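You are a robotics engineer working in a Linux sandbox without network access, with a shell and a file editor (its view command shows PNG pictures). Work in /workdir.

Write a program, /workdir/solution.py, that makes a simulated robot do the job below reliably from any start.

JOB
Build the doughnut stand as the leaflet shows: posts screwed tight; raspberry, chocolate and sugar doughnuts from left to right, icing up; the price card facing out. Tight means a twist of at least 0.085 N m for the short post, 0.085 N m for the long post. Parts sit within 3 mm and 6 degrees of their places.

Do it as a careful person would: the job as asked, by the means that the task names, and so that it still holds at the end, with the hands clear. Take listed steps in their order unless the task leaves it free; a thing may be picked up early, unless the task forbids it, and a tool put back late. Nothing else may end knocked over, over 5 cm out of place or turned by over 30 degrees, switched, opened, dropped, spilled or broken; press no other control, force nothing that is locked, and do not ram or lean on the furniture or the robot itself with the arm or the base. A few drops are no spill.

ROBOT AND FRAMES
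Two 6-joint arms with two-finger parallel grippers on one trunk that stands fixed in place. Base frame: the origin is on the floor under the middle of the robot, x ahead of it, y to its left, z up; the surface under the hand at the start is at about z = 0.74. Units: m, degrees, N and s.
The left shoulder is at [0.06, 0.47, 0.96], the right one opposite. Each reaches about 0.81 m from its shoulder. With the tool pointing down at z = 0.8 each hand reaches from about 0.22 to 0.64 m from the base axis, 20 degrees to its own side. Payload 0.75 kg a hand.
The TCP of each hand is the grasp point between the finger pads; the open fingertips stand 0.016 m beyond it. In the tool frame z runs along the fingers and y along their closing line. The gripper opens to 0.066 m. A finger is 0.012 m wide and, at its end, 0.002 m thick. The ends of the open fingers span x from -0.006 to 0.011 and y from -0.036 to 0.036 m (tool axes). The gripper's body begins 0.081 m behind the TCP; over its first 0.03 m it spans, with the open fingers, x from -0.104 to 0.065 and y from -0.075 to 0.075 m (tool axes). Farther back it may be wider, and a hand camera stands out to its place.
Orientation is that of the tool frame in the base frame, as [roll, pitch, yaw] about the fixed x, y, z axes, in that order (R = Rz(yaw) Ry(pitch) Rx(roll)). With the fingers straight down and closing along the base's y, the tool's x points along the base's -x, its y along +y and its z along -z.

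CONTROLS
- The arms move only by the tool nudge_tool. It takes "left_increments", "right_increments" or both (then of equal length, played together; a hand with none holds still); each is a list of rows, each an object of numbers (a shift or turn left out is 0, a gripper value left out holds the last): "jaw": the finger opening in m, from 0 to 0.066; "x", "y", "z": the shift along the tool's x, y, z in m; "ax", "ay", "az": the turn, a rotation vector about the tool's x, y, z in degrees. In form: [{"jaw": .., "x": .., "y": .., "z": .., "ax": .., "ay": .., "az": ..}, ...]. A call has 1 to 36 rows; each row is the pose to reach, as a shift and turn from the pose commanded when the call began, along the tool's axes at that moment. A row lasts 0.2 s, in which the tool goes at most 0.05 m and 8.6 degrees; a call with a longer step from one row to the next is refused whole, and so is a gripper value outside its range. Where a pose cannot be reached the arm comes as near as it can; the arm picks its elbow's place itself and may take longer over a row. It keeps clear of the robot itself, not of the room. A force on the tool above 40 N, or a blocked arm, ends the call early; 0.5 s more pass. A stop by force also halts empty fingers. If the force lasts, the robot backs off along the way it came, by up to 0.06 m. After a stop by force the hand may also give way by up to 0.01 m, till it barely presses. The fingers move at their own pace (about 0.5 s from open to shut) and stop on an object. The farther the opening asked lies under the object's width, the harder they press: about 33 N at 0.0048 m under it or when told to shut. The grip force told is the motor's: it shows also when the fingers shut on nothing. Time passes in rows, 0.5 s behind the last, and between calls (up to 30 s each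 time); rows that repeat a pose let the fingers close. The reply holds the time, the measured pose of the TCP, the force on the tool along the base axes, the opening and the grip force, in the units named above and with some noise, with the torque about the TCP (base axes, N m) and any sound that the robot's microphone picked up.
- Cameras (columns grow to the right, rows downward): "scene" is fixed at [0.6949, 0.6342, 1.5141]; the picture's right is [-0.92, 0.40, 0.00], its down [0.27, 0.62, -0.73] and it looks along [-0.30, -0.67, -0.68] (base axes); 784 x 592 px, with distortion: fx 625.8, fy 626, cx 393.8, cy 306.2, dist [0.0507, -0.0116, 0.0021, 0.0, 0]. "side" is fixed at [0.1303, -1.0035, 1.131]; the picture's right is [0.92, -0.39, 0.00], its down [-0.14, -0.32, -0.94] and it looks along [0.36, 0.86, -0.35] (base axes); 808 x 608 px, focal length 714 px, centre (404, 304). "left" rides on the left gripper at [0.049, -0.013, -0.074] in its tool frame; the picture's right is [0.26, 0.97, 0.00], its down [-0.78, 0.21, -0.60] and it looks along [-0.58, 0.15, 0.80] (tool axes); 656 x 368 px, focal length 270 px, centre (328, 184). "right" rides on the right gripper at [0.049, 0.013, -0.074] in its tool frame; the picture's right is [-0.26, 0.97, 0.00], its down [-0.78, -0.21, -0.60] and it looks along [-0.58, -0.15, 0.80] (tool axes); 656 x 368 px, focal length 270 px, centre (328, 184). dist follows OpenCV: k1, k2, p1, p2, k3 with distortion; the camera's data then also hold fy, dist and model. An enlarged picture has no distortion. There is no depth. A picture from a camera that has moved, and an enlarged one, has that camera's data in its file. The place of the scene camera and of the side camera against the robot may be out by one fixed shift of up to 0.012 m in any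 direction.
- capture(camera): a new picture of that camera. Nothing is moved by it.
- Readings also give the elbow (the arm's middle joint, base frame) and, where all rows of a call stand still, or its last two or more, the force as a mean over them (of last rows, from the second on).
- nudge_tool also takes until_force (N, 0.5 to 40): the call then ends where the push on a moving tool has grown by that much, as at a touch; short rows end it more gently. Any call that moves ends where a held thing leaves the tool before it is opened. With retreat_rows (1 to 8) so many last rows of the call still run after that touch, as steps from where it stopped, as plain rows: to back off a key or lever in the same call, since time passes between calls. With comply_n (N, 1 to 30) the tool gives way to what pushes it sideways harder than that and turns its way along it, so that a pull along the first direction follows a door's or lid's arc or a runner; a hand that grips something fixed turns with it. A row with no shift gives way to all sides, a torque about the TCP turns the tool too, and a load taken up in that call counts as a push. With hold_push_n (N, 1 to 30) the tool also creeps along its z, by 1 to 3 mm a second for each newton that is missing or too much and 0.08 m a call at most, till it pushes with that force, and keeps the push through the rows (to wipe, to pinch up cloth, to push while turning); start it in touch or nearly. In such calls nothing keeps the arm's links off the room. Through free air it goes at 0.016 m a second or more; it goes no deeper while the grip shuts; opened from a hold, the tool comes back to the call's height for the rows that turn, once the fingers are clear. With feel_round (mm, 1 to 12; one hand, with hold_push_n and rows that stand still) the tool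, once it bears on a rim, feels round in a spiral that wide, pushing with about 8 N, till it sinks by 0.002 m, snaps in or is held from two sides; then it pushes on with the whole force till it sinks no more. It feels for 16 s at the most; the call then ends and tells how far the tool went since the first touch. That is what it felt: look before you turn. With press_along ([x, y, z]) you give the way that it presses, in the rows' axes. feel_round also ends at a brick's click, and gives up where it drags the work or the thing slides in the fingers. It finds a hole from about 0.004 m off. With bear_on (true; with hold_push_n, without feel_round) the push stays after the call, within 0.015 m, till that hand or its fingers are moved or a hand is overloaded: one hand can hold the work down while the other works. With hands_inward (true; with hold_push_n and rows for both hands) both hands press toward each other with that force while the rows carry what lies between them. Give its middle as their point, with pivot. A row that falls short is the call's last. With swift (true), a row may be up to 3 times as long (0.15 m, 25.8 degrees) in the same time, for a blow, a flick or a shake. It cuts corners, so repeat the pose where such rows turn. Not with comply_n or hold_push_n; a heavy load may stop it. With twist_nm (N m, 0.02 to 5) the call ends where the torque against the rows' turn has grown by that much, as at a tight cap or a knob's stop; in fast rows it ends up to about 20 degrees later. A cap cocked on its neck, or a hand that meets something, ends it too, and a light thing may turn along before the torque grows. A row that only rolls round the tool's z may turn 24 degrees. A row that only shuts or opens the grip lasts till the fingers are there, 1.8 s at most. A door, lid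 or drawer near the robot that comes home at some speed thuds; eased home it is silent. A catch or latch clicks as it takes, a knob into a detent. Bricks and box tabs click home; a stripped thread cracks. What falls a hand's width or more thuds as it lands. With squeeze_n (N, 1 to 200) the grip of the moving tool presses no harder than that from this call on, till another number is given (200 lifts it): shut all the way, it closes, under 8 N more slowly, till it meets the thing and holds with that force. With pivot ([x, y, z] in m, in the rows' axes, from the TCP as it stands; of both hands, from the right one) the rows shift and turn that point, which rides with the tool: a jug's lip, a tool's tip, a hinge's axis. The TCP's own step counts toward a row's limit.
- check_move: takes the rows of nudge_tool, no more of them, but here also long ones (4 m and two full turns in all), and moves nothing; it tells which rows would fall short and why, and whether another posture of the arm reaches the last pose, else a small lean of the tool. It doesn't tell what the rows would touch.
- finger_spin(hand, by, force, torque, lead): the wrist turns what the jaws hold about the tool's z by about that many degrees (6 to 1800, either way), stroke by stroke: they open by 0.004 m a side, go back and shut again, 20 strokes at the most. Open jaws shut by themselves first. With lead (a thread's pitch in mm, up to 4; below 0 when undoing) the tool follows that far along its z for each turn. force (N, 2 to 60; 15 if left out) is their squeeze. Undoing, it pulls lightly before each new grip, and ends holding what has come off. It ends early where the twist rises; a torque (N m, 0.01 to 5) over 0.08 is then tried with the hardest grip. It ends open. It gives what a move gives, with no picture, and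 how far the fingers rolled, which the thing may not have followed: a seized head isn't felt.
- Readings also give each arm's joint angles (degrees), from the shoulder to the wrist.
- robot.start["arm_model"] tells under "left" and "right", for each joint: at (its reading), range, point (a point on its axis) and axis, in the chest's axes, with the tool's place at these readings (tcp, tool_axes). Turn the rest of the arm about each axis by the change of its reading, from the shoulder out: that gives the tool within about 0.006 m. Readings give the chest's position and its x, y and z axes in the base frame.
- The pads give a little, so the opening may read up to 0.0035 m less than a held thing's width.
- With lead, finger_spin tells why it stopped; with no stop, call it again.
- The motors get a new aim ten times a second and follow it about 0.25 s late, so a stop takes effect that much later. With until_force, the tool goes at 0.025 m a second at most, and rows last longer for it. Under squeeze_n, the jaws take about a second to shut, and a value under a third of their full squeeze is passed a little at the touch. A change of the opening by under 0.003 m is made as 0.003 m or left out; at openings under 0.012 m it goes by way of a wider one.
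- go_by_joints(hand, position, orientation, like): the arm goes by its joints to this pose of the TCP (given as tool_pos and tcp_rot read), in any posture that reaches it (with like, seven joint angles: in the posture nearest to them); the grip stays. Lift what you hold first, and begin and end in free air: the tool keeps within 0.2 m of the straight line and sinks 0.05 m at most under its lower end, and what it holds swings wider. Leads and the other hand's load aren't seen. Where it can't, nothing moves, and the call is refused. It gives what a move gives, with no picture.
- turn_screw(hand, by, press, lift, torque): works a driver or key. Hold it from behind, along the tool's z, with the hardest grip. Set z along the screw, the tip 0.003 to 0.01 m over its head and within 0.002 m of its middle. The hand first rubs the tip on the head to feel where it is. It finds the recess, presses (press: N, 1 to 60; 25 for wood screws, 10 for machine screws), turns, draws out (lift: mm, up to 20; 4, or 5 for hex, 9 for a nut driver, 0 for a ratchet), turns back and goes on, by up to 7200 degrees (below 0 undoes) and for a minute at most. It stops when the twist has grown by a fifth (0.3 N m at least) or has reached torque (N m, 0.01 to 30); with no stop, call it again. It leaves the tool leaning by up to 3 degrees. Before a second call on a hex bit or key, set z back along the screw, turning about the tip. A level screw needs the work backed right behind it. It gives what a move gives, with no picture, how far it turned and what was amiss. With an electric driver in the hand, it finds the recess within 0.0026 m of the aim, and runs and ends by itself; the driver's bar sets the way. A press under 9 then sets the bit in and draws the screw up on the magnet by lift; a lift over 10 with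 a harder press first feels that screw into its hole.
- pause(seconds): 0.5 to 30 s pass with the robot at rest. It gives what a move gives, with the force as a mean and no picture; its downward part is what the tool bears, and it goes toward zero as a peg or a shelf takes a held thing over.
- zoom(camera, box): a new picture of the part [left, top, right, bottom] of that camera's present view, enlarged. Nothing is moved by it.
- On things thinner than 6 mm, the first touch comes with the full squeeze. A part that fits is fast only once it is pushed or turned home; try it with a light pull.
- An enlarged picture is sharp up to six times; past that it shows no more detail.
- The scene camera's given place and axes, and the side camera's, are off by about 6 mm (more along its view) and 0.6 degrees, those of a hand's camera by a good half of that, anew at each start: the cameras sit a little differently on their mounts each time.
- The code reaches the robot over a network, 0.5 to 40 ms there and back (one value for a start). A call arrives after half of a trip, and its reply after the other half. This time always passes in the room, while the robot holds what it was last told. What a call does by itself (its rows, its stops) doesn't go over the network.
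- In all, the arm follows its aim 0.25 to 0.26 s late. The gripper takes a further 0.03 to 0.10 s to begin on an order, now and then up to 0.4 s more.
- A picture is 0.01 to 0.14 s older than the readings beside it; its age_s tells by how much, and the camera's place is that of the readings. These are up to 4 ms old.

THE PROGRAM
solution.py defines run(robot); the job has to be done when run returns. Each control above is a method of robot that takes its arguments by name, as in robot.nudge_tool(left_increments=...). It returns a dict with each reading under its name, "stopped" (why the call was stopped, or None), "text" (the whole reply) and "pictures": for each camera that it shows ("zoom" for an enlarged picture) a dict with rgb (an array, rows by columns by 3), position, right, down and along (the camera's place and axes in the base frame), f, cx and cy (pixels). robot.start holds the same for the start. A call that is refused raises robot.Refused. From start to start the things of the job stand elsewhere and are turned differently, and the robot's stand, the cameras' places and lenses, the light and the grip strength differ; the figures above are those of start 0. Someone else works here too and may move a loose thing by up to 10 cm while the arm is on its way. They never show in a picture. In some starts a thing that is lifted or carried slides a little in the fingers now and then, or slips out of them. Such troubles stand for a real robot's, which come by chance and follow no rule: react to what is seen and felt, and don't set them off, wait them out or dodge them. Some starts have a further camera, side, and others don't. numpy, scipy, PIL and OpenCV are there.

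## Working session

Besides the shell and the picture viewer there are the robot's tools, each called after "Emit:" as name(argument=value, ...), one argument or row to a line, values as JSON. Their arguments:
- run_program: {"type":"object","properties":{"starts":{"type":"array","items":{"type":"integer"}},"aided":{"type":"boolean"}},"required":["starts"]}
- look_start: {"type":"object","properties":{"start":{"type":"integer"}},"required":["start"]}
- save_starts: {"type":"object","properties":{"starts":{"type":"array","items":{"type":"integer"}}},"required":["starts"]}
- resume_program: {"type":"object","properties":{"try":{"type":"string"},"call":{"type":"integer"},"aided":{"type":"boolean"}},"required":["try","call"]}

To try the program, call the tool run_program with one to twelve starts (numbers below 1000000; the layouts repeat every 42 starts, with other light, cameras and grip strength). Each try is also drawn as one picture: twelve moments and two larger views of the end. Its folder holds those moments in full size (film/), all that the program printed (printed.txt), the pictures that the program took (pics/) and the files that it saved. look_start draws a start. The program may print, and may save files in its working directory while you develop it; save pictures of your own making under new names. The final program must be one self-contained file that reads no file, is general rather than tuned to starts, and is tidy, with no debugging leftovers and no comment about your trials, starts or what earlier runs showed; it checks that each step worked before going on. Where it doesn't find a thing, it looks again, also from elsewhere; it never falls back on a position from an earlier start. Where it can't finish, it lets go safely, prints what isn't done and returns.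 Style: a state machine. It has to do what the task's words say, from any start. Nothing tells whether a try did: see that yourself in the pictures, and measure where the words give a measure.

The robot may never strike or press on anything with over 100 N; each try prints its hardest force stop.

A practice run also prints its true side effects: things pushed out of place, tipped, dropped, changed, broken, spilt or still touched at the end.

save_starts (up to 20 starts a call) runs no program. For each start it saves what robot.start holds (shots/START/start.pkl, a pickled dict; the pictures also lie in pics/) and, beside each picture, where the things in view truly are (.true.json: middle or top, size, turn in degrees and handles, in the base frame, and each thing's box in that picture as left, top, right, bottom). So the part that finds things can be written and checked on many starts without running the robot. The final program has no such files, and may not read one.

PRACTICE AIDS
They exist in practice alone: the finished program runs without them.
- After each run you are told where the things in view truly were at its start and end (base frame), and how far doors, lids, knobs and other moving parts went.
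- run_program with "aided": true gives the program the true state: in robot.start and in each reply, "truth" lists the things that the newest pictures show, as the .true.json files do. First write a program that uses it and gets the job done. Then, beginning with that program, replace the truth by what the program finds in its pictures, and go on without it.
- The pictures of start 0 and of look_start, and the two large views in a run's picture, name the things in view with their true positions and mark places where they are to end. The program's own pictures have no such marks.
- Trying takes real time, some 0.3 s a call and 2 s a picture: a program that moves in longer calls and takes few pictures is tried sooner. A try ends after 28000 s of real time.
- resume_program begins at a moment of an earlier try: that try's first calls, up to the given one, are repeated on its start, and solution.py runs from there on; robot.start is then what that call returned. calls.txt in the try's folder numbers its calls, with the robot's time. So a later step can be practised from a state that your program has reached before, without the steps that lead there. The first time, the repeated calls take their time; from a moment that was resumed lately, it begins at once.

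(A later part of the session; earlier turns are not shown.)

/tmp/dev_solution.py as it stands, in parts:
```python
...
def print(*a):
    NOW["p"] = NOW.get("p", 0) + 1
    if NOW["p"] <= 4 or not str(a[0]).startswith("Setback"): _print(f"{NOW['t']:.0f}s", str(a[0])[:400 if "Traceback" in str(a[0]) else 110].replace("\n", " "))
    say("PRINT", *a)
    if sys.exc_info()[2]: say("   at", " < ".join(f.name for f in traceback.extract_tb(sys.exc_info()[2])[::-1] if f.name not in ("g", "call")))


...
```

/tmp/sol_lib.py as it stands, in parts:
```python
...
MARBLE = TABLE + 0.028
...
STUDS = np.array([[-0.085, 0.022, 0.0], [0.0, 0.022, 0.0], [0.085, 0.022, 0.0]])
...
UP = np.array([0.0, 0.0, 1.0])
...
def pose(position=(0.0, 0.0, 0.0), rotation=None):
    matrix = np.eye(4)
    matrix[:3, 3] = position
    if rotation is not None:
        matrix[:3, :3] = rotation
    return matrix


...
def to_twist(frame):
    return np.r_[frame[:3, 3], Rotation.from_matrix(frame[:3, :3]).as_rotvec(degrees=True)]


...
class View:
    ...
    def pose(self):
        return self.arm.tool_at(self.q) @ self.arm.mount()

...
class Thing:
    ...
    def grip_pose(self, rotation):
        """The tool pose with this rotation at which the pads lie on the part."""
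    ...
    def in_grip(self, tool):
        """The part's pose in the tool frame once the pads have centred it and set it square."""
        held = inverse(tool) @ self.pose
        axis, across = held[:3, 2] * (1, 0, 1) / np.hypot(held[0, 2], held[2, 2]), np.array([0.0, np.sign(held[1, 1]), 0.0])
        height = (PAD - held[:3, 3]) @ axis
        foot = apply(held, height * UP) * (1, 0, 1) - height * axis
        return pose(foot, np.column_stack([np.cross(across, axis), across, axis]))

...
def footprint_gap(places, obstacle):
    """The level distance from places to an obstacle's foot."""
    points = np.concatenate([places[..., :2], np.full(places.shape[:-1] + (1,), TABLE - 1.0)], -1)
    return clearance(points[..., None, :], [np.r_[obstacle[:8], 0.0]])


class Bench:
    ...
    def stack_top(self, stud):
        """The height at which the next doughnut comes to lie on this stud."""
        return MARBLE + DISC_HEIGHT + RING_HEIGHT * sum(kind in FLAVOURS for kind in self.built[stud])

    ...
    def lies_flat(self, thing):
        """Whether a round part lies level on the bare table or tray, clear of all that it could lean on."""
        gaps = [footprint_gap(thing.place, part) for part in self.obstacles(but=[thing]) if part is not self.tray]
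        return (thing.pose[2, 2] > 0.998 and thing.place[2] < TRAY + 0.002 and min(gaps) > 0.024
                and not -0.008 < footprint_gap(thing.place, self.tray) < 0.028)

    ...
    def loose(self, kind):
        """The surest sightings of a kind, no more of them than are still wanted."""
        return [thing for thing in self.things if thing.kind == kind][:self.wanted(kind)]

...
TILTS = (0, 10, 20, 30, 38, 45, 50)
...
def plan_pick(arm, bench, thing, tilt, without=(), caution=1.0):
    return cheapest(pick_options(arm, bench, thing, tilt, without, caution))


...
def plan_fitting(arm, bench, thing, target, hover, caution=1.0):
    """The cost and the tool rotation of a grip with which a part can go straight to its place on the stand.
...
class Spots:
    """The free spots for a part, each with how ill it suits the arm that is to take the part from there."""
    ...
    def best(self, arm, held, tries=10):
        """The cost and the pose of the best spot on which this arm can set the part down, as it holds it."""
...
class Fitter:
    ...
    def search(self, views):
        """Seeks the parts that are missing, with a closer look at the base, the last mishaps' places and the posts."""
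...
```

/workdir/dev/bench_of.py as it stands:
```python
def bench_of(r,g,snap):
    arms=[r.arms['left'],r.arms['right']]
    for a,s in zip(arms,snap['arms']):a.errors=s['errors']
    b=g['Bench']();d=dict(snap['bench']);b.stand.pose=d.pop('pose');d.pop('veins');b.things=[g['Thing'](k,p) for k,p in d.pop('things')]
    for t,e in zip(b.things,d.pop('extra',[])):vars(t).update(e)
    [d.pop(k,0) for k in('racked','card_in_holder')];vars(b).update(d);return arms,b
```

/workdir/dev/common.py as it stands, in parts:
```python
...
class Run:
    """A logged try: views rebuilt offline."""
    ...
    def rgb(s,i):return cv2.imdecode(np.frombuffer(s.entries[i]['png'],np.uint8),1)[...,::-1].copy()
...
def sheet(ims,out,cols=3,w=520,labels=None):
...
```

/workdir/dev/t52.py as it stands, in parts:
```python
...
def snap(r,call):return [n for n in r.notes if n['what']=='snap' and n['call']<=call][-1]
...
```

```bash
cd /workdir; cat src/58_things.py; sed -n 106,587p src/70_skills.py
```

```text
# ---------------------------------------------------------------- the loose parts
def post_shape(length):
    """The wooden part of a post, above its brass ferrule."""
    dome = [(POST_RADIUS * np.cos(a), length + POST_RADIUS * (np.sin(a) - 1)) for a in np.radians([0, 20, 40, 60, 80])]
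    return lathe([(POST_RADIUS, FERRULE)] + dome, 32)


def rate_disc(view):
    return 1 - np.maximum(view.ground, ramp(view.light, 0.8, 1.1)), 1 - view.dark


def rate_ring(view):
    return 1 - view.ground, np.maximum(view.plain, view.dark)


def rate_post(view):
    return view.warm * (1 - view.brass) * ramp(view.light, 0.25, 0.4), np.ones_like(view.warm)


def rate_card(view):
    body = ramp(view.light, 0.95, 0.75) * (1 - view.ground) * ramp(view.warmth, 0.25, 0.15)
    width = int(view.focal / 40) | 1
    return cv2.morphologyEx(body, cv2.MORPH_CLOSE, np.ones((width, width), np.uint8)), 1 - body


def rate_rack(view):
    return view.warm, view.ground


DISC_SHAPE = lathe([(DISC_RADIUS, 0.0), (DISC_RADIUS, DISC_HEIGHT - 0.0008), (DISC_RADIUS - 0.0008, DISC_HEIGHT)])
# A doughnut's coating makes its outline sit a little high.
RING_SHAPE = lathe([(0.019 + 0.0095 * np.cos(a), 0.0015 + RING_HEIGHT / 2 * (1 + np.sin(a)))
                    for a in np.radians(np.arange(-90, 91, 15))])
CARD_SHAPE = block(np.r_[-CARD[:2] / 2, 0.0], np.r_[CARD[:2] / 2, CARD[2]])
RACK_SHAPE = block(np.r_[-RACK[:2] / 2, 0.002], np.r_[RACK[:2] / 2, RACK[2]])
# For each kind of part: its shape, its rating, its radius and height, its width in the grip, the squeeze it takes.
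KINDS = {"disc": (DISC_SHAPE, rate_disc, DISC_RADIUS, DISC_HEIGHT, (0.053, 0.061), 200),
         "card": (CARD_SHAPE, rate_card, CARD[1] / 2, CARD[2], (0.001, 0.005), 200)}
KINDS.update({name: (RING_SHAPE, rate_ring, RING_RADIUS, RING_HEIGHT, (0.044, 0.060), 3.0) for name in (*FLAVOURS, OVERTURNED)})
KINDS.update({name: (post_shape(length), rate_post, POST_RADIUS, length, (0.011, 0.016), 200)
              for name, length in POST_LENGTHS.items()})
PAD = 0.008 * UP    # where the pads hold a post or the card, in the tool frame


class Thing:
    """A part, with its origin in the middle of its foot."""

    def __init__(self, kind, frame):
        self.kind, self.pose = kind, frame
        self.moves = self.setbacks = 0
        self.shape, self.rate, self.radius, self.height, self.grip_range, self.squeeze = KINDS[kind]

    @property
    def place(self):
        return self.pose[:3, 3]

    @property
    def middle(self):
        return apply(self.pose, self.height / 2 * UP)

    @property
    def is_upright(self):
        return self.pose[2, 2] > np.cos(np.radians(15.0))

    @property
    def is_ring(self):
        return self.shape is RING_SHAPE

    @property
    def is_round(self):
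        return self.kind == "disc" or self.is_ring

    @property
    def open_jaw(self):
        return WIDE_OPEN if self.is_round else 0.036

    @property
    def release_jaw(self):
        return WIDE_OPEN if self.is_round else 2 * self.radius + 0.012

    def obstacle(self):
        if self.kind == "card":
            return prism(self.place, self.place[2] + self.height, (CARD[0] / 2, 0.0), self.radius, heading(self.pose[:3, 0]))
        axis = self.pose[:3, 2]
        slant = np.hypot(axis[0], axis[1])
        top = self.middle[2] + self.height / 2 * abs(axis[2]) + self.radius * slant
        return prism(self.middle, top, (self.height / 2 * slant, 0.0), self.radius, heading(axis))

    def grip_rotations(self, tilt):
        """The tool rotations with this tilt against the part's axis in which the pads lie square on it."""
        if self.kind == "card":
            return [tool_rotation(heading(self.pose[:3, 0]) + turn, tilt) for turn in (0, 180)]
        slant = np.eye(3) if self.is_upright else self.pose[:3, :3]
        return [slant @ tool_rotation(azimuth, tilt) for azimuth in range(0, 360, 10)]

    def grip_pose(self, rotation):
        """The tool pose with this rotation at which the pads lie on the part."""
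        if self.is_round:
            depth, gap = (0.004, 0.002) if self.kind == "disc" else (0.007, 0.003)
            tilt = np.radians(lean(rotation[:, 2] @ self.pose[:3, :3]))
            pad, height = FINGERTIP - depth * UP, gap + depth * np.cos(tilt) + 0.0055 * np.sin(tilt)
        elif self.is_upright:
            pad, height = PAD, self.height - (0.008 if self.kind == "card" else 0.012)
        else:
            pad, height = FINGERTIP - 0.0035 * UP, self.height - 0.016
        return pose(apply(self.pose, height * UP) - rotation @ pad, rotation)

    def in_grip(self, tool):
        """The part's pose in the tool frame once the pads have centred it and set it square."""
        held = inverse(tool) @ self.pose
        axis, across = held[:3, 2] * (1, 0, 1) / np.hypot(held[0, 2], held[2, 2]), np.array([0.0, np.sign(held[1, 1]), 0.0])
        height = (PAD - held[:3, 3]) @ axis
        foot = apply(held, height * UP) * (1, 0, 1) - height * axis
        return pose(foot, np.column_stack([np.cross(across, axis), across, axis]))

    def hull_points(self):
        """A few points all over the part, in its own frame."""
        if self.kind == "card":
            return block(CARD_SHAPE.min(0), CARD_SHAPE.max(0), 0.02)
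        return lathe([(self.radius, z) for z in np.linspace(0, self.height, int(self.height / 0.02) + 2)], 10)

    def is_clear(self, points):
        """Which points have an outline to go by: a disc's wall mirrors the ground, and holders hide a part's foot."""
        return points[:, 2] > (-1.0 if self.is_ring else {"disc": 0.007, "card": 0.014}.get(self.kind, 0.03))

    def fit(self, views, guess, spread, rough=True):
        """The part's pose and its support. A doughnut's topping makes its outline too ragged for a narrow search."""
        reaches = (0.012, 0.005, 0.003) if self.is_ring else (0.012, 0.005, 0.002, 0.0015)
        return fit_shape(views, self.shape, guess, spread, self.rate, reaches[0 if rough else 1:], keep=self.is_clear)

    def fit_fallen(self, views):
        """The pose and the support of a part that may lie on something or lean on it."""
        if not self.is_round:
            return self.fit(views, self.pose, (0.006, 0.006, 0.006, 8.0, 8.0, 0.01))
        guesses = [from_twist(np.r_[self.middle + rise * UP, slant, 0.0]) @ pose(-self.height / 2 * UP)
                   for rise in (0.0, 0.012) for slant in ((0, 0), (28, 0), (-28, 0), (0, 28), (0, -28))]
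        return max((self.fit(views, guess, (0.01, 0.01, 0.01, 15.0, 15.0, 0.01)) for guess in guesses), key=lambda fit: fit[1])

    def fit_held(self, view, held):
        """The part's pose in the tool frame and its support; between the pads it can only slide and swing."""
        def keep(points):
            return (self.kind != "disc") | self.is_clear(apply(inverse(held), points + PAD))

        shape, swings = apply(held, self.shape) - PAD, (0,)
        if self.is_ring:
            middle = shape.mean(0)
            shape = middle + (shape - middle) * (1.025, (view.opening + 0.0025) / (2 * RING_RADIUS), 1.0)
            spread = (0.0015, 0.0002, 0.0002, 0.03, 0.1, 0.01)
        elif self.kind == "disc":
            spread = (0.003, 0.001, 0.0005, 0.3, 0.6, 0.01)
        else:
            spread, swings = (0.002, 0.0005, 0.001, 1.0, 4.0, 1.0), (0, 6, -6, 12, -12, 18, -18, 26, -26, 34, -34)
        best, best_support = held, 0.0
        for swing in swings:
            found, support = fit_shape([view], shape, pose(PAD, rot_y(swing)), spread, self.rate, (0.006, 0.002, 0.001),
                                       frame=lambda _: view.arm.mount(), keep=keep)
            if support > best_support + 0.03:
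                best, best_support = found @ pose(-PAD) @ held, support
            if best_support > 0.9:
                break
        return best, best_support


def top_colours(views, frame):
    """The mean lightness, crimson and warmth of the top of a doughnut with this pose."""
    points, samples = apply(frame, lathe([(radius, 0.019) for radius in (0.014, 0.018, 0.022)], 36)), []
    for view in views:
        pixels = view.project(points)[None]
        ratings = view.light, view.crimson, view.warmth, 1.0
        samples.append([view.sample(rating * view.open, pixels).sum() for rating in ratings])
    *sums, count = np.sum(samples, axis=0)
    return np.array(sums) / max(count, 1.0)


def top_ring(view, foot, counts):
    """Seen from straight above a stack with this foot: how surely it shows, how many doughnuts it has, and the top one."""
    fits = [fit_shape([view], RING_SHAPE, shifted(foot, RING_HEIGHT * (count - 1) * UP), (0.004, 0.004, 0.02, 0.01, 0.01, 0.01),
                      rate_ring, (0.007, 0.003)) for count in counts]
    found, support = max(fits, key=lambda fit: fit[1])
    light, crimson, warmth = top_colours([view], found)
    if light < 0.7 and warmth < 0.3:
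        return support, 0, None
    count = max(1, round((found[2, 3] - foot[2, 3]) / RING_HEIGHT) + 1)
    return support, count, Thing(flavour_of(light, crimson, warmth), found)


def card_slide(view, held):
    """How far the held card has slid along its length, by the near end of its top edge; its faces only mirror."""
    end, steps = np.sign(held[0, 0]), np.arange(-0.009, 0.009, 0.0001)
    lines = [[(end * (CARD[0] / 2 + step), y, CARD[2]) for step in steps] for y in (-0.0006, 0.0, 0.0006)]
    light = view.sample(view.light, view.project(apply(held, lines), view.arm.mount())).mean(0)
    rise = ndimage.gaussian_filter1d(np.log(light + 0.15), 4, order=1)
    peaks = (rise >= ndimage.maximum_filter1d(rise, 15)) & (rise > 0.4 * rise.max())
    return end * steps[np.argmax(peaks)]


    def study(self, thing):
        """Finds from several sides how a part lies that may lean on something; tells whether it shows clearly."""
        views = self.look_around(thing.middle, 0.2)
        found, support = thing.fit_fallen(views)
        if support < LEAST_SUPPORT:
            return False
        middle = apply(found, thing.height / 2 * UP)
        thing.pose = pose(np.r_[middle[:2], self.bench.floor_at(middle)])
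        is_free = lean(found[:3, 2]) < 3.0 or thing.is_round and self.bench.lies_flat(thing)
        if not is_free or abs(middle[2] - thing.middle[2]) > 0.005:
            thing.pose = found
        if thing.is_ring:
            thing.kind = flavour_of(*top_colours(views, found))
        return True

    def calibrate(self, views):
        guess, score = spot_slab(Atlas(views)) if self.stand.pose is None else (self.stand.pose, 1.0)
        if score < 0.3:
            raise Setback("the base is not in sight")
        obstacles, views = self.bench.obstacles(), []
        for q in calibration_poses(self.arm, guess, obstacles, 8):
            travel(self.arm, q, obstacles)
            views.append(self.arm.look())
        self.stand.calibrate_on(views, guess)
        return views

    def find_base(self, guess, atlas=None):
        """Measures the base's pose anew, from several sides if need be."""
        if atlas is not None:
            spotted, score = spot_slab(atlas)
            guess = spotted if score > 0.3 else guess
        for distance, turn in ((0.28, 0), (0.34, 70), (0.34, -70), (0.40, 0), (0.22, 35), (0.22, -35)):
            for view in self.look_at(guess[:3, 3], distance, [BLANKET], turn=turn):
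                found = self.stand.locate(view, guess)
                if found is not None:
                    self.stand.pose = levelled(found, MARBLE)
                    return
        raise Setback("the base is not in sight")

    def see_base(self, view):
        """The base's pose from this view or, if that shows too little of it, from another look and back here."""
        seen, q, known = self.stand.track(view), self.arm.q, self.stand.pose
        if seen is not None:
            return seen
        glance = plan_glance(self.arm, self.bench)
        if glance is not None:
            self.go(glance)
            seen = self.stand.track(self.arm.look())
        if seen is None:
            self.find_base(known)
            seen = self.stand.pose
            if np.max(flat_distance(apply(known, STUDS), apply(seen, STUDS))) > 0.004:
                raise Setback("the base is not where it was")
        travel(self.arm, q, self.bench.obstacles())
        return seen

    def measure(self, thing, views, rough):
        """Fits a part to the views; gives how far from its last known place it lies."""
        if thing.is_round and self.bench.lies_flat(thing):
            thing.pose = pose(np.r_[thing.place[:2], self.bench.floor_at(thing.place)])
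            spread = (0.01, 0.01, 0.0001, 0.01, 0.01, 0.01)
        elif thing.is_round:
            spread = (0.01, 0.01, 0.0005, 1.0, 1.0, 0.01)
        elif thing.kind == "card":
            spread = (0.01, 0.01, 0.001, 3.0, 0.5, 6.0)
        else:
            spread = (0.006, 0.006, 0.0015, 2.0, 2.0, 0.01)
        found, support = thing.fit(views, thing.pose, spread, rough)
        if support < LEAST_SUPPORT:
            raise Setback(f"the {thing.kind} is not where it was")
        moved, thing.pose = flat_distance(found[:3, 3], thing.place), found
        return moved

    def measure_held(self, view):
        """Looks how the part lies in the fingers; gives by how much (degrees) it has swung there."""
        if self.thing.kind == "card":
            return 0.0
        found, support = self.thing.fit_held(view, self.held)
        if support < 0.5:
            return 0.0
        swing = lean(found[:3, 2] @ self.held[:3, :3])
        self.hold(self.thing, found)
        return swing

    # ---- taking and letting go
    def hold(self, thing, held):
        self.thing, self.held = thing, held
        self.arm.load = None if thing is None else apply(held, thing.hull_points())

    def is_gripping(self, thing):
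        return thing.grip_range[0] < self.arm.opening < thing.grip_range[1]

    def close_on(self, thing):
        self.arm.grip(0.0, thing.squeeze, rows=9 if thing.is_ring else 5)
        if not self.is_gripping(thing):
            self.arm.grip(thing.open_jaw)
            raise Setback(f"the fingers missed the {thing.kind}")
        self.hold(thing, thing.in_grip(self.arm.tool))

    def pick(self, arm, thing, rotation):
        """Takes a part and lifts it; False if it lay elsewhere than thought, so that the grip needs a new plan."""
        self.use(arm)
        arm.jaw, views, known = thing.open_jaw, [], thing.pose
        if not thing.is_round:
            facing = heading(thing.pose[:3, 1]) if thing.kind == "card" else arm.bearing(thing.place)
            for aside in (0, 50) if thing.kind == "card" else (50,):
                views += self.look_at(apply(thing.pose, 0.7 * thing.height * UP), 0.17, least_tilt=10,
                                      turn=wrap(arm.bearing(thing.place) - facing + aside))
        self.go(thing.grip_pose(rotation) @ pose((0.0, 0.0, -APPROACH)))
        views.append(arm.look())
        if self.measure(thing, views, rough=True) > 0.008:
< truncated lines 308-389 >
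... is not None and self.is_gripping(self.thing):
            self.back_off(UP, 0.12)
            if self.thing.kind == "card":
                self.set_down(self.bench.holder @ pose((0.0, 0.0, HOLDER_FLOOR)))
            else:
                self.put_aside()

    def ferry(self, thing, arm, rotation, spot):
        """Moves a part to a spot, having seen that the spot is bare."""
        self.use(arm)
        around = apply(spot, lathe([(radius, 0.005) for radius in (0.01, 0.02, 0.03)], 12))
        for view in self.look_at(spot[:3, 3], 0.25):
            bare = view.sample(view.ground, view.project(around[None])).mean()
            if bare < 0.6 and flat_distance(spot[:3, 3], thing.place) > 0.08:
                raise Setback("a spot that seemed free is taken")
        if self.pick(arm, thing, rotation):
            self.set_down(spot)

    def drag(self, arm, grip, shift):
        """Pulls the base along the table by one of its studs."""
        self.use(arm)
        arm.jaw, before = 0.03, self.stand.pose
        self.go(shifted(grip, 0.05 * UP))
        grip = self.see_base(arm.look()) @ inverse(before) @ grip
        arm.line(shifted(grip, 0.008 * UP), 0.03)
        arm.line(grip, 0.01)
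        arm.settle(grip, tries=3)
        arm.grip(0.0, rows=5)
        arm.haul(shift)
        arm.grip(0.0, rows=2)
        made = arm.tool[:3, 3] - grip[:3, 3]
        arm.grip(0.03)
        arm.line(shifted(arm.tool, 0.04 * UP))
        stud = min(STUDS, key=lambda stud: flat_distance(apply(before, stud), grip[:3, 3]))
        centres, turns = dragged(planar(before[:3, 3]), planar(before[:3, 0]), planar(stud), planar(made) / DRAG_STEP / 20)
        self.stand.pose = pose((centres[-1].real, centres[-1].imag, MARBLE), rot_z(np.angle(turns[-1], deg=True)))
        self.find_base(self.stand.pose)
        if np.max(flat_distance(apply(before, STUDS), self.stand.place(STUDS))) < 0.005:
            raise Setback("the base does not follow the pull")

    # ---- fitting the parts
    def plan_seat(self, local, hover):
        return plan_put(self.arm, self.bench, self.thing, self.held, self.stand.pose @ pose(local), hover, caution=0.3)

    def hover_over(self, local, hover):
        """Brings the held part over its place on the stand and looks; gives the part's pose there, as now seen."""
        for _ in range(3):
            tool = self.plan_seat(local, hover)[1]
            if tool is None:
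                raise Setback(f"there is no room to fit the {self.thing.kind}")
            seat = inverse(self.stand.pose) @ tool @ self.held
            self.go(shifted(tool, (hover + local[2] - seat[2, 3]) * UP))
            self.check_hold()
            view = self.arm.look()
            if self.measure_held(view) < 2.5:
                break
        return self.see_base(view) @ seat

    def seek_stud(self, entry, depth, caught, give):
        """Lowers the held part on to a stud, wiping to and fro if it is held up; gives how far it sank."""
        point = self.held[:3, 3]
        sunk = self.lower(entry, depth, give=give)
        if sunk < caught:
            self.play(shifted(entry, -(sunk + 0.002) * UP), point)
            sunk = self.press(entry, sunk + 0.002, max(depth, sunk + 0.002), point, 0.0015, give)
        return sunk

    def fit_disc(self, stud):
        for peck in PECKS:
            seat = self.hover_over(STUDS[stud], STUD_HEIGHT + 0.02)
            entry = shifted(seat, STUD_HEIGHT * UP) @ inverse(self.held) @ pose((peck, 0.0, 0.0))
            if (self.seek_stud(entry, 0.0065, 0.004, 0.0033) > 0.004
                    and self.press(entry, 0.009, STUD_HEIGHT, self.held[:3, 3], 0.003) > 0.013):
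                self.bench.built[stud].append("disc")
                self.let_go()
                return
            self.arm.line(shifted(entry, 0.01 * UP), 0.02, learn=False)
        raise Setback("the disc does not go on to its stud")

    def stands_over(self, seat):
        """Whether the held part shows upright and over this place."""
        self.measure_held(self.arm.look())
        part = self.arm.tool @ self.held
        return flat_distance(part[:3, 3], seat[:3, 3]) < 0.0045 and lean(part[:3, 2]) < 6.0

    def stand_post(self, stud):
        """Sets a post on its stud, where the thread begins."""
        for peck in PECKS:
            seat = self.hover_over(STUDS[stud] + THREAD_START * UP, 0.024)
            entry = shifted(seat, (STUD_HEIGHT - THREAD_START) * UP) @ inverse(self.held)
            entry = shifted(entry, peck * np.cross(entry[:3, 1], UP))
            sunk = self.seek_stud(entry, 0.008, 0.003, 0.0026)
            if (0.0005 < sunk < 0.006 and self.play(shifted(entry, (0.0012 - sunk) * UP), self.held[:3, 3]) < 0.0018
                    and self.stands_over(seat)):
                self.arm.line(shifted(entry, -(sunk + 0.001) * UP), 0.012, learn=False)
                self.bench.built[stud].append(self.thing.kind)
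                self.let_go()
                return
            self.arm.line(shifted(entry, 0.01 * UP), 0.02, learn=False)
        raise Setback("the post does not go on to its stud")

    def take_post(self, place):
        """Opens the fingers, turns the wrist all the way back, and grips the post afresh; gives where it holds it."""
        arm = self.arm
        arm.grip(0.03, rows=4)
        arm.settle(pose(place, tool_rotation(heading(-arm.tool[:3, 0]))), level=0.002, height=0.003, tries=2)
        arm.roll(-150 - arm.side * arm.q[5])
        arm.settle(pose(place, tool_rotation(heading(-arm.tool[:3, 0]))), level=0.001, height=0.0015, tries=3)
        arm.grip(0.0, POST_SQUEEZE, rows=5)
        if not 0.011 < arm.opening < 0.016:
            raise Setback("the fingers missed the post on its stud")
        return np.r_[place[:2], arm.tool[2, 3]]

    def bear_on_post(self, gripped, depth):
        """Presses the post lightly on to its thread, which otherwise may not bite."""
        self.arm.line(pose(gripped - depth * UP, tool_rotation(heading(-self.arm.tool[:3, 0]))), 0.012, learn=False)

    def reach_for_post(self, stud):
        """Brings the open fingers round the top of a post that stands on its stud; gives the tool's place."""
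        post = Thing(POSTS[stud], self.stand.pose @ pose(STUDS[stud] + THREAD_START * UP))
        self.use(nearest_arm(self.arms, post.place))
        arm, obstacles = self.arm, self.bench.obstacles()
        arm.jaw = post.open_jaw
        grips = [post.grip_pose(tool_rotation(arm.bearing(post.place) + turn)) for turn in range(-140, 141, 20)]
        above = cheapest((awkwardness(arm, [tool], arm.jaw, obstacles) + 6 * unseen_marble(arm, tool, self.stand), tool)
                         for tool in (shifted(grip, 0.03 * UP) for grip in grips))[1]
        if above is None:
            raise Setback("no hand can stand upright over the post")
        self.go(above)
        view = arm.look()
        post.pose = self.see_base(view) @ pose(STUDS[stud] + THREAD_START * UP)
        place = post.grip_pose(above[:3, :3])[:3, 3] - 0.005 * UP
        self.measure(post, [view], rough=True)
        arm.line(pose(place, above[:3, :3]), 0.03)
        return place

    def tighten(self, stud):
        """Runs a post down its thread, twists it till the fingers slip, and measures the twist that it withstands."""
        place, bench = self.reach_for_post(stud), self.bench
        arm = self.arm
        while bench.turns[stud] < THREAD_TURNS:
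            gripped = self.take_post(place - bench.turns[stud] * THREAD_PITCH * UP)
            self.bear_on_post(gripped, 0.0015)
            for _ in range(4):
                arm.roll(75)
                if arm.tool[2, 3] < gripped[2] + 0.0008:
                    bench.turns[stud] += 75 / 360
                else:
                    self.bear_on_post(gripped, 0.003)
                if bench.turns[stud] > THREAD_TURNS or flat_distance(arm.tool[:3, 3], place) > 0.004:
                    break
        place = place - THREAD_TURNS * THREAD_PITCH * UP
        for twist in PROOF_TWISTS:
            self.take_post(place)
            if not arm.roll(50, pace=5, twist_nm=twist):
                bench.twists[stud] = twist
                break
        for _ in range(3):
            self.take_post(place)
            arm.roll(35, pace=2.5)
        arm.grip(0.036, rows=4)
        arm.line(pose(place + 0.04 * UP, arm.tool[:3, :3]))
        if not bench.twists[stud]:
            raise Setback("the post does not come tight")

    def ring_seat(self, stud):
        """Where on the stand the next doughnut is to lie, and how far over that it clears the post."""
        height = self.bench.stack_top(stud) - MARBLE
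        return STUDS[stud] + height * UP, DISC_HEIGHT + POST_LENGTHS[POSTS[stud]] - height

    def lay_ring(self, stud, place):
        """Lets the held doughnut go a little over this place, centred as well as the arm can."""
        rotation = self.arm.tool[:3, :3]
        tool = pose(place + 0.003 * UP - rotation @ self.held[:3, 3], rotation)
        self.arm.line(tool, 0.012)
        self.arm.settle(tool, self.held[:3, 3], level=0.0006, height=0.002, tries=6)
        self.check_hold()
        self.bench.built[stud].append(self.thing.kind)
        self.let_go()

    def thread_ring(self, stud):
        local, over = self.ring_seat(stud)
        seat = self.hover_over(local, over + 0.015)
        tool = pose(seat[:3, 3] - self.arm.tool[:3, :3] @ self.held[:3, 3], self.arm.tool[:3, :3])
        entry = shifted(tool, (MARBLE + local[2] + over + 0.004 - seat[2, 3]) * UP)
        self.arm.line(entry, 0.02)
        self.arm.settle(entry, self.held[:3, 3], level=0.001, height=0.002, tries=3)
        self.arm.line(shifted(tool, 0.014 * UP), 0.035)
        self.lay_ring(stud, seat[:3, 3])

    def read_stack(self, stud):
        """Counts the doughnuts on a post from straight above; gives the top one, with its pose on the stand.

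        Where a view is unclear or shows something else than expected, it takes further ones.
        """
        built, readings = self.bench.built[stud], []
        eye, known = self.stand.place(STUDS[stud] + (DISC_HEIGHT + POST_LENGTHS[POSTS[stud]] + 0.105) * UP), len(built) - 2
        expected = known, FLAVOURS[stud] if known else None
        for arm, tool in plan_overhead(self.arms, self.bench, eye, self.arm):
            self.use(arm)
            arm.jaw = WIDE_OPEN
            self.go(tool)
            view = arm.look()
            base = self.see_base(view)
            foot = base @ pose(STUDS[stud] + DISC_HEIGHT * UP)
            support, count, ring = top_ring(view, foot, range(max(1, known - 1), known + 2))
            if ring is not None:
                ring.pose = levelled(inverse(base) @ ring.pose, DISC_HEIGHT + RING_HEIGHT * (count - 1))
            readings.append((support, (count, ring and ring.kind), ring))
            clear = [seen for support, seen, _ in readings if support > 0.75]
            if expected in clear or len(clear) > len(set(clear)):
                break
        support, seen, ring = max(readings, key=lambda reading: reading[0] + 0.2 * (reading[1] == expected),
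                                  default=(0.0, None, None))
        if support < LEAST_SUPPORT:
            raise Setback("the doughnut on the post does not show clearly")
        built[2:] = [FLAVOURS[stud]] * seen[0]
        if seen != expected:
            self.bench.unchecked = stud
        return ring

    def retake_ring(self, stud, ring):
        """Grips the top doughnut of a stack, given its pose on the stand; gives the base's pose as seen from there."""
        built, local = self.bench.built[stud], ring.pose
        ring.pose = self.stand.pose @ local
        built.pop()
        plan = plan_regrip(self.arms, self.bench, ring, self.arm)
        built.append(ring.kind)
        if plan is None:
            return None
        arm, grip = plan
        self.use(arm)
        arm.jaw = WIDE_OPEN
        self.go(grip @ pose((0.0, 0.0, -0.04)))
        base = self.see_base(arm.look())
        grip, ring.pose = shifted(grip, apply(base, local[:3, 3]) - ring.place), base @ local
        arm.line(grip @ pose((0.0, 0.0, -0.008)), 0.03)
        arm.line(grip, 0.01)
        arm.settle(grip, level=0.001, height=0.0015, tries=4)
        self.close_on(ring)
        built.pop()
        return base

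    def see_card(self):
        """The card as it shows at its slot, or None."""
        card = Thing("card", self.stand.pose @ pose(SLOT))
        self.arm.jaw = WIDE_OPEN
        found, support = card.fit(self.look_around(card.middle, 0.2), card.pose, (0.002, 0.001, 0.005, 8.0, 4.0, 1.0))
        return Thing("card", found) if support > LEAST_SUPPORT else None

    def square_card(self):
        """Presses the card's lower edge on to the marble, which sets it square in the fingers, and sees how it then lies."""
        arm, places = self.arm, [SLOT + (x, 0.003, 0.0) for x in STUDS[::2, 0]]
        place = cheapest((self.plan_seat(place, 0.02)[0], place) for place in places)[1]
        if place is None:
            raise Setback("there is no room to set the card square")
        seat = self.hover_over(place, 0.02)
        self.press(seat @ inverse(self.held), -0.008, 0.008, PAD, 0.003, give=0.0045)
        self.thing.pose = levelled(arm.tool @ self.held, seat[2, 3])
        held = self.thing.in_grip(arm.tool)
        arm.line(shifted(arm.tool, 0.018 * UP), 0.02, learn=False)
        self.hold(self.thing, held @ pose((card_slide(arm.look(), held), 0.0, 0.0)))

    def insert_card(self):
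        """Puts one corner into the slot first, slides it to the slot's end, and then lets the card down level."""
        arm = self.arm
        for aside, beyond in CARD_TRIES:
            self.square_card()
            mouth = shifted(self.hover_over(SLOT, CARD_HOVER), BRASS[2] * UP)
            end = np.sign((arm.shoulder - mouth[:3, 3]) @ mouth[:3, 0])
            corner, middle = np.array([end * CARD[0] / 2, 0.0, 0.0]), self.held[:3, 3]

            def tool(outward, depth, slant):
                card = mouth @ pose(corner + (end * outward, aside, -depth), rot_y(end * slant)) @ pose(-corner)
                return card @ inverse(self.held)

            if self.lower(tool(-0.0025, 0.0, 7.0), 0.0055, apply(self.held, corner)) > 0.0025:
                for slant in (7.0, 4.0, 2.0, 0.0):
                    arm.line(tool(beyond, 0.006, slant), 0.01, learn=False)
                level = tool(0.0, 0.0, 0.0)
                if (self.press(level, 0.006, 0.009, middle, 0.0015, 0.004) > 0.005
                        and self.play(tool(0.0, 0.0085, 0.0), middle) < 0.004
                        and self.press(level, 0.009, BRASS[2] + 0.001, middle, 0.0015, 0.0045) > BRASS[2] - 0.0025):
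                    self.bench.card_in_slot = True
                    self.let_go()
                    return
            arm.line(shifted(arm.tool, 0.02 * UP), 0.02, learn=False)
        raise Setback("the card does not go into its slot")
```

```bash
cd /workdir/dev; cat > t113.py <<'E'
from t52 import *
r=Run('054_start55',globals());arms,b=bench_of(r,globals(),snap(r,672))
t=b.loose('raspberry')[0];print(to_twist(t.pose)*[1e3,1e3,1e3,1,1,1],b.lies_flat(t),t.moves,footprint_gap(t.place,b.tray),b.tray)
for o in b.things:print(o.kind,(o.place*1e3).round(),o.moves)
print(b.stand.pose[:3,3],b.leaflet[:3,3],b.rack[:3,3],b.holder[:3,3])
for arm in arms:
    print([round(plan_pick(arm,b,t,tilt)[0],1) for tilt in TILTS])
rec=arms[0]
sp=Spots(b,t,rec)
print(np.isfinite(sp.strains).sum())
img=np.where(np.isfinite(sp.strains),1-np.minimum(sp.strains,10)/12,0)
sheet([img[::-1,::-1],r.rgb(127)],'a.png',2,700)
for tilt in TILTS:
    c,rot=plan_pick(arms[1],b,t,tilt)
    if rot is not None:print(tilt,sp.best(arms[1],t.in_grip(t.grip_pose(rot))))
tg=b.stand.pose@pose(STUDS[0]+(b.stack_top(0)-MARBLE)*UP)
print(plan_fitting(arms[1],b,t,tg,0.04),plan_fitting(arms[1],b,t,tg,0.04,0.3))
E
python3 t113.py
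```

```text
[ 341.57 -363.27  737.04   -1.1    -4.56   -1.14] False 0 -0.0027329922 [ 0.48 -0.23  0.74  0.13  0.17  0.    0.    1.    0.  ]
chocolate [ 352. -239.  738.] 0
raspberry [ 342. -363.  737.] 0
chocolate [ 436. -152.  746.] 0
sugar [ 436. -324.  746.] 0
chocolate [ 520. -148.  746.] 0
sugar [ 736. -204.  740.] 0
chocolate [ 520. -328.  746.] 0
sugar [ 520. -236.  746.] 0
card [300. 380. 752.] 0
[0.35 0.1  0.77] [0.72 0.16 0.74] [0.61 0.26 0.74] [0.3  0.38 0.74]
[inf, inf, inf, inf, inf, inf, inf]
[inf, inf, inf, inf, inf, inf, inf]
23833
(inf, None) (inf, None)
```

View /workdir/out/a.png

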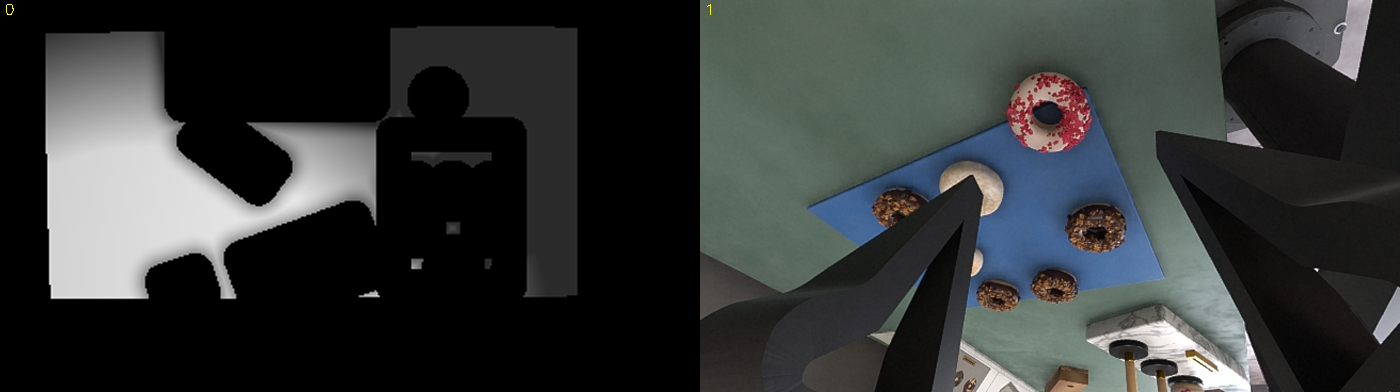

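```bash
cd /workdir; head -22 runs/054_start55/trace.txt | cut -c1-280; awk '$1+0>=850 && $1+0<980' runs/054_start55/trace.txt | grep -v 'veins\|outlines' | cut -c1-200; grep -h " study True" runs/04[159]_*/trace.txt runs/054*/trace.txt | python3 -c "
import sys,re,ast
import numpy as np
for l in sys.stdin:
    m=re.search(r'study True (.*?) \[(.*?)\] lean (\d+) to (\S+) (\{.*\})',l)
    if not m:continue
    d=ast.literal_eval(m[5]);p=np.array(m[2].split(),float);e=p-np.array(d['centre'])*1e3
    print(m[1][:9],p.round(),e.round(1),'lean',m[3],d['tilt'])
" | awk '{printf "%s ; ", $0; if(NR%2==0)print ""}' | head -70
```

```text
0s c0 v-1 survey
28s c21 v8 calibrate
65s c38 v16 calibrated 8 [-0.1 -0.1 -0.   0.8 -0.   0.1 -0.  -0.4  0.6  0.8 -0.6  0.4 -0.5  0.   0.1]
95s c57 v25 calibrate
129s c73 v33 calibrated 15 [-0.8 -1.3 -0.2  0.3 -0.1 -2.2 -0.5  2.2  3.6 -0.2 -3.9  1.  -1.6 -1.7 -1.4]
129s c73 v33 bench {'disc': 3, 'card': 1, 'raspberry': 3, 'chocolate': 3, 'sugar': 3, 'overturned doughnut': 0, 'short post': 0, 'long post': 0} base [363.8  72.7] -74
151s c80 v36 posts ['long post', 'short post', 'short post'] [[], [], []]
166s c87 v39 study True raspberry [ 340.7 -363.1  747.5] lean 5 to 166 {'name': 'mini raspberry doughnut', 'centre': [0.338, -0.366, 0.756], 'size': [0.056, 0.053, 0.021], 'yaw': 134.0, 'tilt': 0, 'foot_top_z': [0.746, 0.767]}
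178s c93 v42 study True raspberry [ 661.2 -226.5  753.4] lean 7 to 19 {'name': 'mini raspberry doughnut', 'centre': [0.657, -0.228, 0.754], 'size': [0.056, 0.053, 0.021], 'yaw': 167.0, 'tilt': 10, 'foot_top_z': [0.738, 0.77]}
196s c100 v45 seek overturned doughnut [array([ 348. , -244. ,  752.5]), array([ 344. , -244. ,  764.5]), array([ 332. , -248. ,  790.5])]
215s c107 v48 study True chocolate [ 350.9 -239.   748.8] lean 5 to -152 {'name': 'mini chocolate doughnut', 'centre': [0.348, -0.243, 0.756], 'size': [0.056, 0.053, 0.021], 'yaw': -68.0, 'tilt': 0, 'foot_top_z': [0.746, 0.767]}
215s c107 v48 == call 107 PLACE_BASE
215s c107 v48 drag left [-15.  26.   0.] tilt 0
224s c110 v49    veins 172 [ 0.2 -0.6  0.5 -0.1]
236s c120 v49    hauled [373.8 104.1 788.1] [8.2, -13.2, -12.6] 0.0053
239s c123 v49 find_base
243s c125 v50    outlines s0.99 [0.2 0.  0.9 1.2]
243s c125 v50    veins 212 [ 0.1  0.3 -0.8  0. ]
243s c125 v50    base [351.   95.6] -70
243s c125 v50 == call 125 DISCS
243s c125 v50 pick left disc [408. 424. 740.] tilt 0 az -10
247s c127 v51    fit disc  [ 2.6  1.5  0.1  0.  -0.  -0. ] s0.95
850s c575 v87 == call 575 DOUGHNUTS
850s c575 v87 ferry
864s c578 v88 pick right raspberry [ 436. -236.  746.] tilt 0 az 40
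867s c580 v89    fit raspberry  [-3.  -3.2 -0.1 -0.   0.  -0. ] s0.88
868s c582 v90    fit raspberry  [-0.5  0.1 -0.2 -0.   0.  -0. ] s0.92
878s c590 v91    held raspberry [-0.4  0.2  0.1] [-0.  0.  0.] s0.27
878s c590 v91    picked True 0.0482 4.1
878s c590 v91 set_down [280. -68. 740.]
884s c594 v91    press -0.6 of 0.0 [0.8 1.5]
886s c596 v91 == call 596 DOUGHNUTS
886s c596 v91 pick left raspberry [280.8 -66.5 740. ] tilt 10 az -110
900s c599 v92    fit raspberry  [ 8.9  6.8  0.1  0.   0.  -0. ] s0.98
900s c599 v92    picked False 0.0653 0.1
900s c599 v92 == call 599 DOUGHNUTS
900s c599 v92 pick left raspberry [289.7 -59.7 740.1] tilt 0 az -120
904s c601 v93    fit raspberry  [ 0.1 -0.3  0.1 -0.   0.  -0. ] s0.97
906s c603 v94    fit raspberry  [-0.2  0.1  0.1  0.   0.   0. ] s0.97
915s c610 v95    held raspberry [-0.2 -0.1  0.2] [0. 0. 0.] s0.77
915s c610 v95    picked True 0.0469 4.9
915s c610 v95 thread_ring 0
920s c612 v96    held raspberry [ 0.  -0.1  0.3] [0. 0. 0.] s0.77
930s c619 v96 == call 619 CENTRE
932s c621 v97    stack 0 1 raspberry [-0.4 -1. ] true [-0.1 -0.3]
932s c621 v97 == call 621 DOUGHNUTS
932s c621 v97 ferry
944s c624 v98 pick right raspberry [ 660.  -226.9  743. ] tilt 20 az -0
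948s c626 v99    fit raspberry  [ 5.2  1.9  1.   1.7 -1.4  0. ] s0.92
949s c628 v100    fit raspberry  [ 0.2  0.9  0.5  1.2 -0.3  0. ] s0.79
959s c636 v101    held raspberry [0.1 0.2 0.1] [-0.  0.  0.] s0.27
959s c636 v101    picked True 0.0459 5.2
959s c636 v101 set_down [280. -68. 740.]
974s c641 v101    press 0.9 of 0.0 [ 0.3 -0.5]
976s c643 v101 == call 643 DOUGHNUTS
976s c643 v101 pick left raspberry [280.3 -68.5 740. ] tilt 10 az -30
disc [298.  72. 744.] [2.3 1.4 0.5] lean 0 0 ; raspberry [ 307. -440.  755.] [11.   0.1  0.6] lean 12 10 ; 
raspberry [ 296. -419.  759.] [-3.5 -0.4  2.7] lean 10 16 ; raspberry [ 582. -253.  756.] [-3.3  0.7  0.5] lean 0 0 ; 
raspberry [ 582. -253.  756.] [-3.3  0.8  0.5] lean 0 0 ; raspberry [ 297. -420.  759.] [-3.3 -0.5  2.6] lean 11 16 ; 
long post [431.  67. 785.] [43.3 -9.9 22.7] lean 89 0 ; raspberry [ 292. -549.  756.] [9.3 2.7 2. ] lean 5 9 ; 
raspberry [ 661. -338.  750.] [8.2 7.6 0.5] lean 0 0 ; chocolate [ 505. -333.  759.] [8.3 6.7 2.8] lean 4 0 ; 
chocolate [ 421. -329.  760.] [9.4 4.9 3.5] lean 7 0 ; chocolate [ 421. -330.  759.] [9.1 4.1 2.8] lean 5 0 ; 
chocolate [ 505. -333.  759.] [8.  6.6 3. ] lean 4 0 ; chocolate [ 421. -329.  760.] [8.9 5.1 4.1] lean 6 0 ; 
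chocolate [ 421. -330.  759.] [9.  3.9 3.4] lean 7 0 ; chocolate [ 505. -334.  759.] [8.1 6.4 2.8] lean 4 0 ; 
chocolate [ 421. -329.  760.] [9.3 4.9 4.1] lean 7 0 ; chocolate [ 421. -330.  760.] [8.8 4.2 3.6] lean 7 0 ; 
raspberry [ 292. -549.  756.] [9.4 2.8 2.1] lean 5 9 ; chocolate [ 331. -432.  760.] [8.6 3.5 4. ] lean 5 0 ; 
chocolate [ 331. -432.  760.] [8.7 3.5 3.8] lean 4 0 ; chocolate [ 331. -432.  760.] [8.9 3.5 3.7] lean 4 0 ; 
chocolate [ 580. -182.  756.] [ 3.7 -3.   0.5] lean 0 0 ; chocolate [ 579. -182.  758.] [ 3.4 -2.9  2. ] lean 5 0 ; 
raspberry [ 676. -260.  756.] [ 4.5 -3.3  0.5] lean 0 0 ; chocolate [ 579. -182.  758.] [ 3.4 -3.   1.7] lean 4 0 ; 
chocolate [ 579. -182.  758.] [ 3.4 -2.9  2.1] lean 4 0 ; raspberry [ 676. -260.  756.] [ 3.7 -3.4  0.5] lean 0 0 ; 
sugar [ 671. -409.  752.] [ 4.  -3.6 -2.8] lean 11 12 ; chocolate [ 580. -182.  757.] [ 4.  -2.9  1.2] lean 3 0 ; 
chocolate [ 580. -182.  757.] [ 3.8 -3.1  1.2] lean 4 0 ; chocolate [ 495. -176.  758.] [ 4.  -3.4  1.7] lean 5 0 ; 
chocolate [ 580. -182.  756.] [ 3.8 -3.3  0.5] lean 0 0 ; chocolate [ 580. -182.  758.] [ 3.9 -2.9  1.7] lean 3 0 ; 
chocolate [ 495. -177.  758.] [ 3.8 -3.6  1.8] lean 5 0 ; disc [276. -37. 744.] [-0.5  1.2  0.5] lean 0 0 ; 
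disc [315.  77. 744.] [-2.   1.   0.5] lean 0 0 ; sugar [ 642. -365.  755.] [-6.3  2.3  0.1] lean 9 12 ; 
raspberry [ 357. -396.  761.] [3.3 0.8 4.7] lean 4 0 ; sugar [ 465. -395.  756.] [4.  2.  0.7] lean 10 12 ; 
raspberry [ 286. -395.  756.] [-3.3  3.   2.8] lean 15 14 ; sugar [ 626. -392.  754.] [-2.4  4.8 -0.6] lean 9 11 ; 
raspberry [ 292. -549.  756.] [9.2 2.9 2.3] lean 5 9 ; raspberry [ 661. -338.  753.] [8.1 7.9 3.3] lean 4 0 ; 
raspberry [ 292. -549.  756.] [9.4 3.  2.1] lean 4 9 ; raspberry [ 661. -338.  750.] [8.3 8.  0.5] lean 0 0 ; 
raspberry [ 292. -549.  756.] [9.2 3.2 2.5] lean 4 9 ; raspberry [ 278. -485.  757.] [ 0.4 -0.9  1.4] lean 7 0 ; 
raspberry [ 574. -292.  755.] [ 2.  -1.7 -1.1] lean 8 14 ; raspberry [ 349. -307.  755.] [ 3.  -2.7 -1.2] lean 17 16 ; 
long post [441.  69. 779.] [ 43.1 -48.7  17.1] lean 83 0 ; raspberry [ 286. -395.  755.] [-2.7  3.2  2.3] lean 18 14 ; 
sugar [ 626. -392.  754.] [-2.1  5.  -0.5] lean 9 11 ; sugar [ 626. -392.  754.] [-2.1  5.  -0.5] lean 9 11 ; 
sugar [ 626. -392.  755.] [-2.2  5.1 -0.4] lean 9 11 ; chocolate [ 432. -104.  750.] [-4.2  3.1  0.5] lean 0 0 ; 
sugar [ 626. -392.  754.] [-1.9  5.  -0.8] lean 9 11 ; sugar [ 614. -426.  753.] [ 2.5 -3.9 -0.7] lean 6 10 ; 
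disc [388. 211. 744.] [ 6.1 -3.9  0.5] lean 0 0 ; sugar [ 615. -426.  753.] [ 2.6 -3.9 -1.2] lean 7 10 ; 
sugar [ 615. -426.  753.] [ 2.6 -3.9 -1. ] lean 7 10 ; raspberry [ 287. -427.  758.] [3.7 0.2 2.3] lean 7 0 ; 
sugar [ 671. -408.  752.] [ 3.9 -3.5 -2.6] lean 11 12 ; sugar [ 671. -408.  752.] [ 4.  -3.4 -2.7] lean 11 12 ; 
sugar [ 639. -432.  754.] [-4.1 -1.2 -1.6] lean 10 14 ; sugar [ 393. -448.  754.] [-2.6  0.4 -1. ] lean 9 12 ; 
raspberry [ 292. -549.  756.] [9.  2.8 2. ] lean 5 9 ; raspberry [ 661. -338.  750.] [7.9 7.5 0.5] lean 0 0 ; 
raspberry [ 291. -539.  754.] [-1.1  0.   0.9] lean 8 7 ; raspberry [ 606. -439.  756.] [-0.7 -0.2  0.5] lean 0 0 ; 
sugar [ 392. -526.  755.] [-1.7  1.3 -0.6] lean 11 16 ; sugar [ 587. -544.  754.] [-0.3 -0.5 -1.7] lean 12 15 ; 
sugar [ 392. -526.  755.] [-1.6  1.3 -1. ] lean 12 16 ; sugar [ 586. -543.  754.] [-0.5 -0.4 -1.8] lean 12 15 ; 
raspberry [ 706. -254.  751.] [-0.5 -1.5 -0.6] lean 0 5 ; sugar [ 686. -355.  756.] [-1.7 -0.3  2.2] lean 5 10 ; 
disc [367. 475. 744.] [ 2.7 -0.4  0.5] lean 0 0 ; raspberry [ 706. -253.  750.] [-0.2 -1.4 -1.5] lean 0 5 ; 
sugar [ 686. -355.  756.] [-1.7 -0.4  2.5] lean 6 10 ; sugar [ 692. -413.  751.] [-1.3 -0.9 -3. ] lean 5 11 ; 
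sugar [ 692. -413.  751.] [-1.5 -1.  -3.3] lean 5 11 ; raspberry [ 341. -363.  748.] [ 2.7  2.9 -8.5] lean 5 0 ; 
raspberry [ 661. -226.  753.] [ 4.2  1.5 -0.6] lean 7 10 ; chocolate [ 351. -239.  749.] [ 2.9  4.  -7.2] lean 5 0 ; 
raspberry [ 345. -361.  748.] [ 2.6  3.8 -8.4] lean 6 0 ; raspberry [ 345. -361.  748.] [ 2.8  4.1 -8.4] lean 6 0 ; 
raspberry [ 344. -361.  748.] [ 1.6  3.6 -8.2] lean 4 0 ; raspberry [ 345. -361.  748.] [ 2.9  3.9 -8.5] lean 6 0 ; 
raspberry [ 345. -361.  747.] [ 2.7  3.9 -8.8] lean 7 0 ; raspberry [ 344. -361.  748.] [ 2.1  3.8 -8.4] lean 5 0 ; 
raspberry [ 344. -361.  748.] [ 2.2  3.8 -8.2] lean 4 0 ; raspberry [ 344. -361.  748.] [ 2.   3.6 -8.2] lean 2 0 ; 
raspberry [ 344. -361.  748.] [ 1.9  3.8 -8. ] lean 3 0 ; raspberry [ 344. -361.  748.] [ 1.9  3.7 -8.3] lean 3 0 ; 
raspberry [ 605. -280.  754.] [-0.9  5.1 -1.5] lean 7 0 ; sugar [ 633. -361.  753.] [-2.1  4.7 -2.3] lean 8 12 ; 
raspberry [ 628. -324.  756.] [-2.7 -3.4  0.5] lean 0 0 ; 
```

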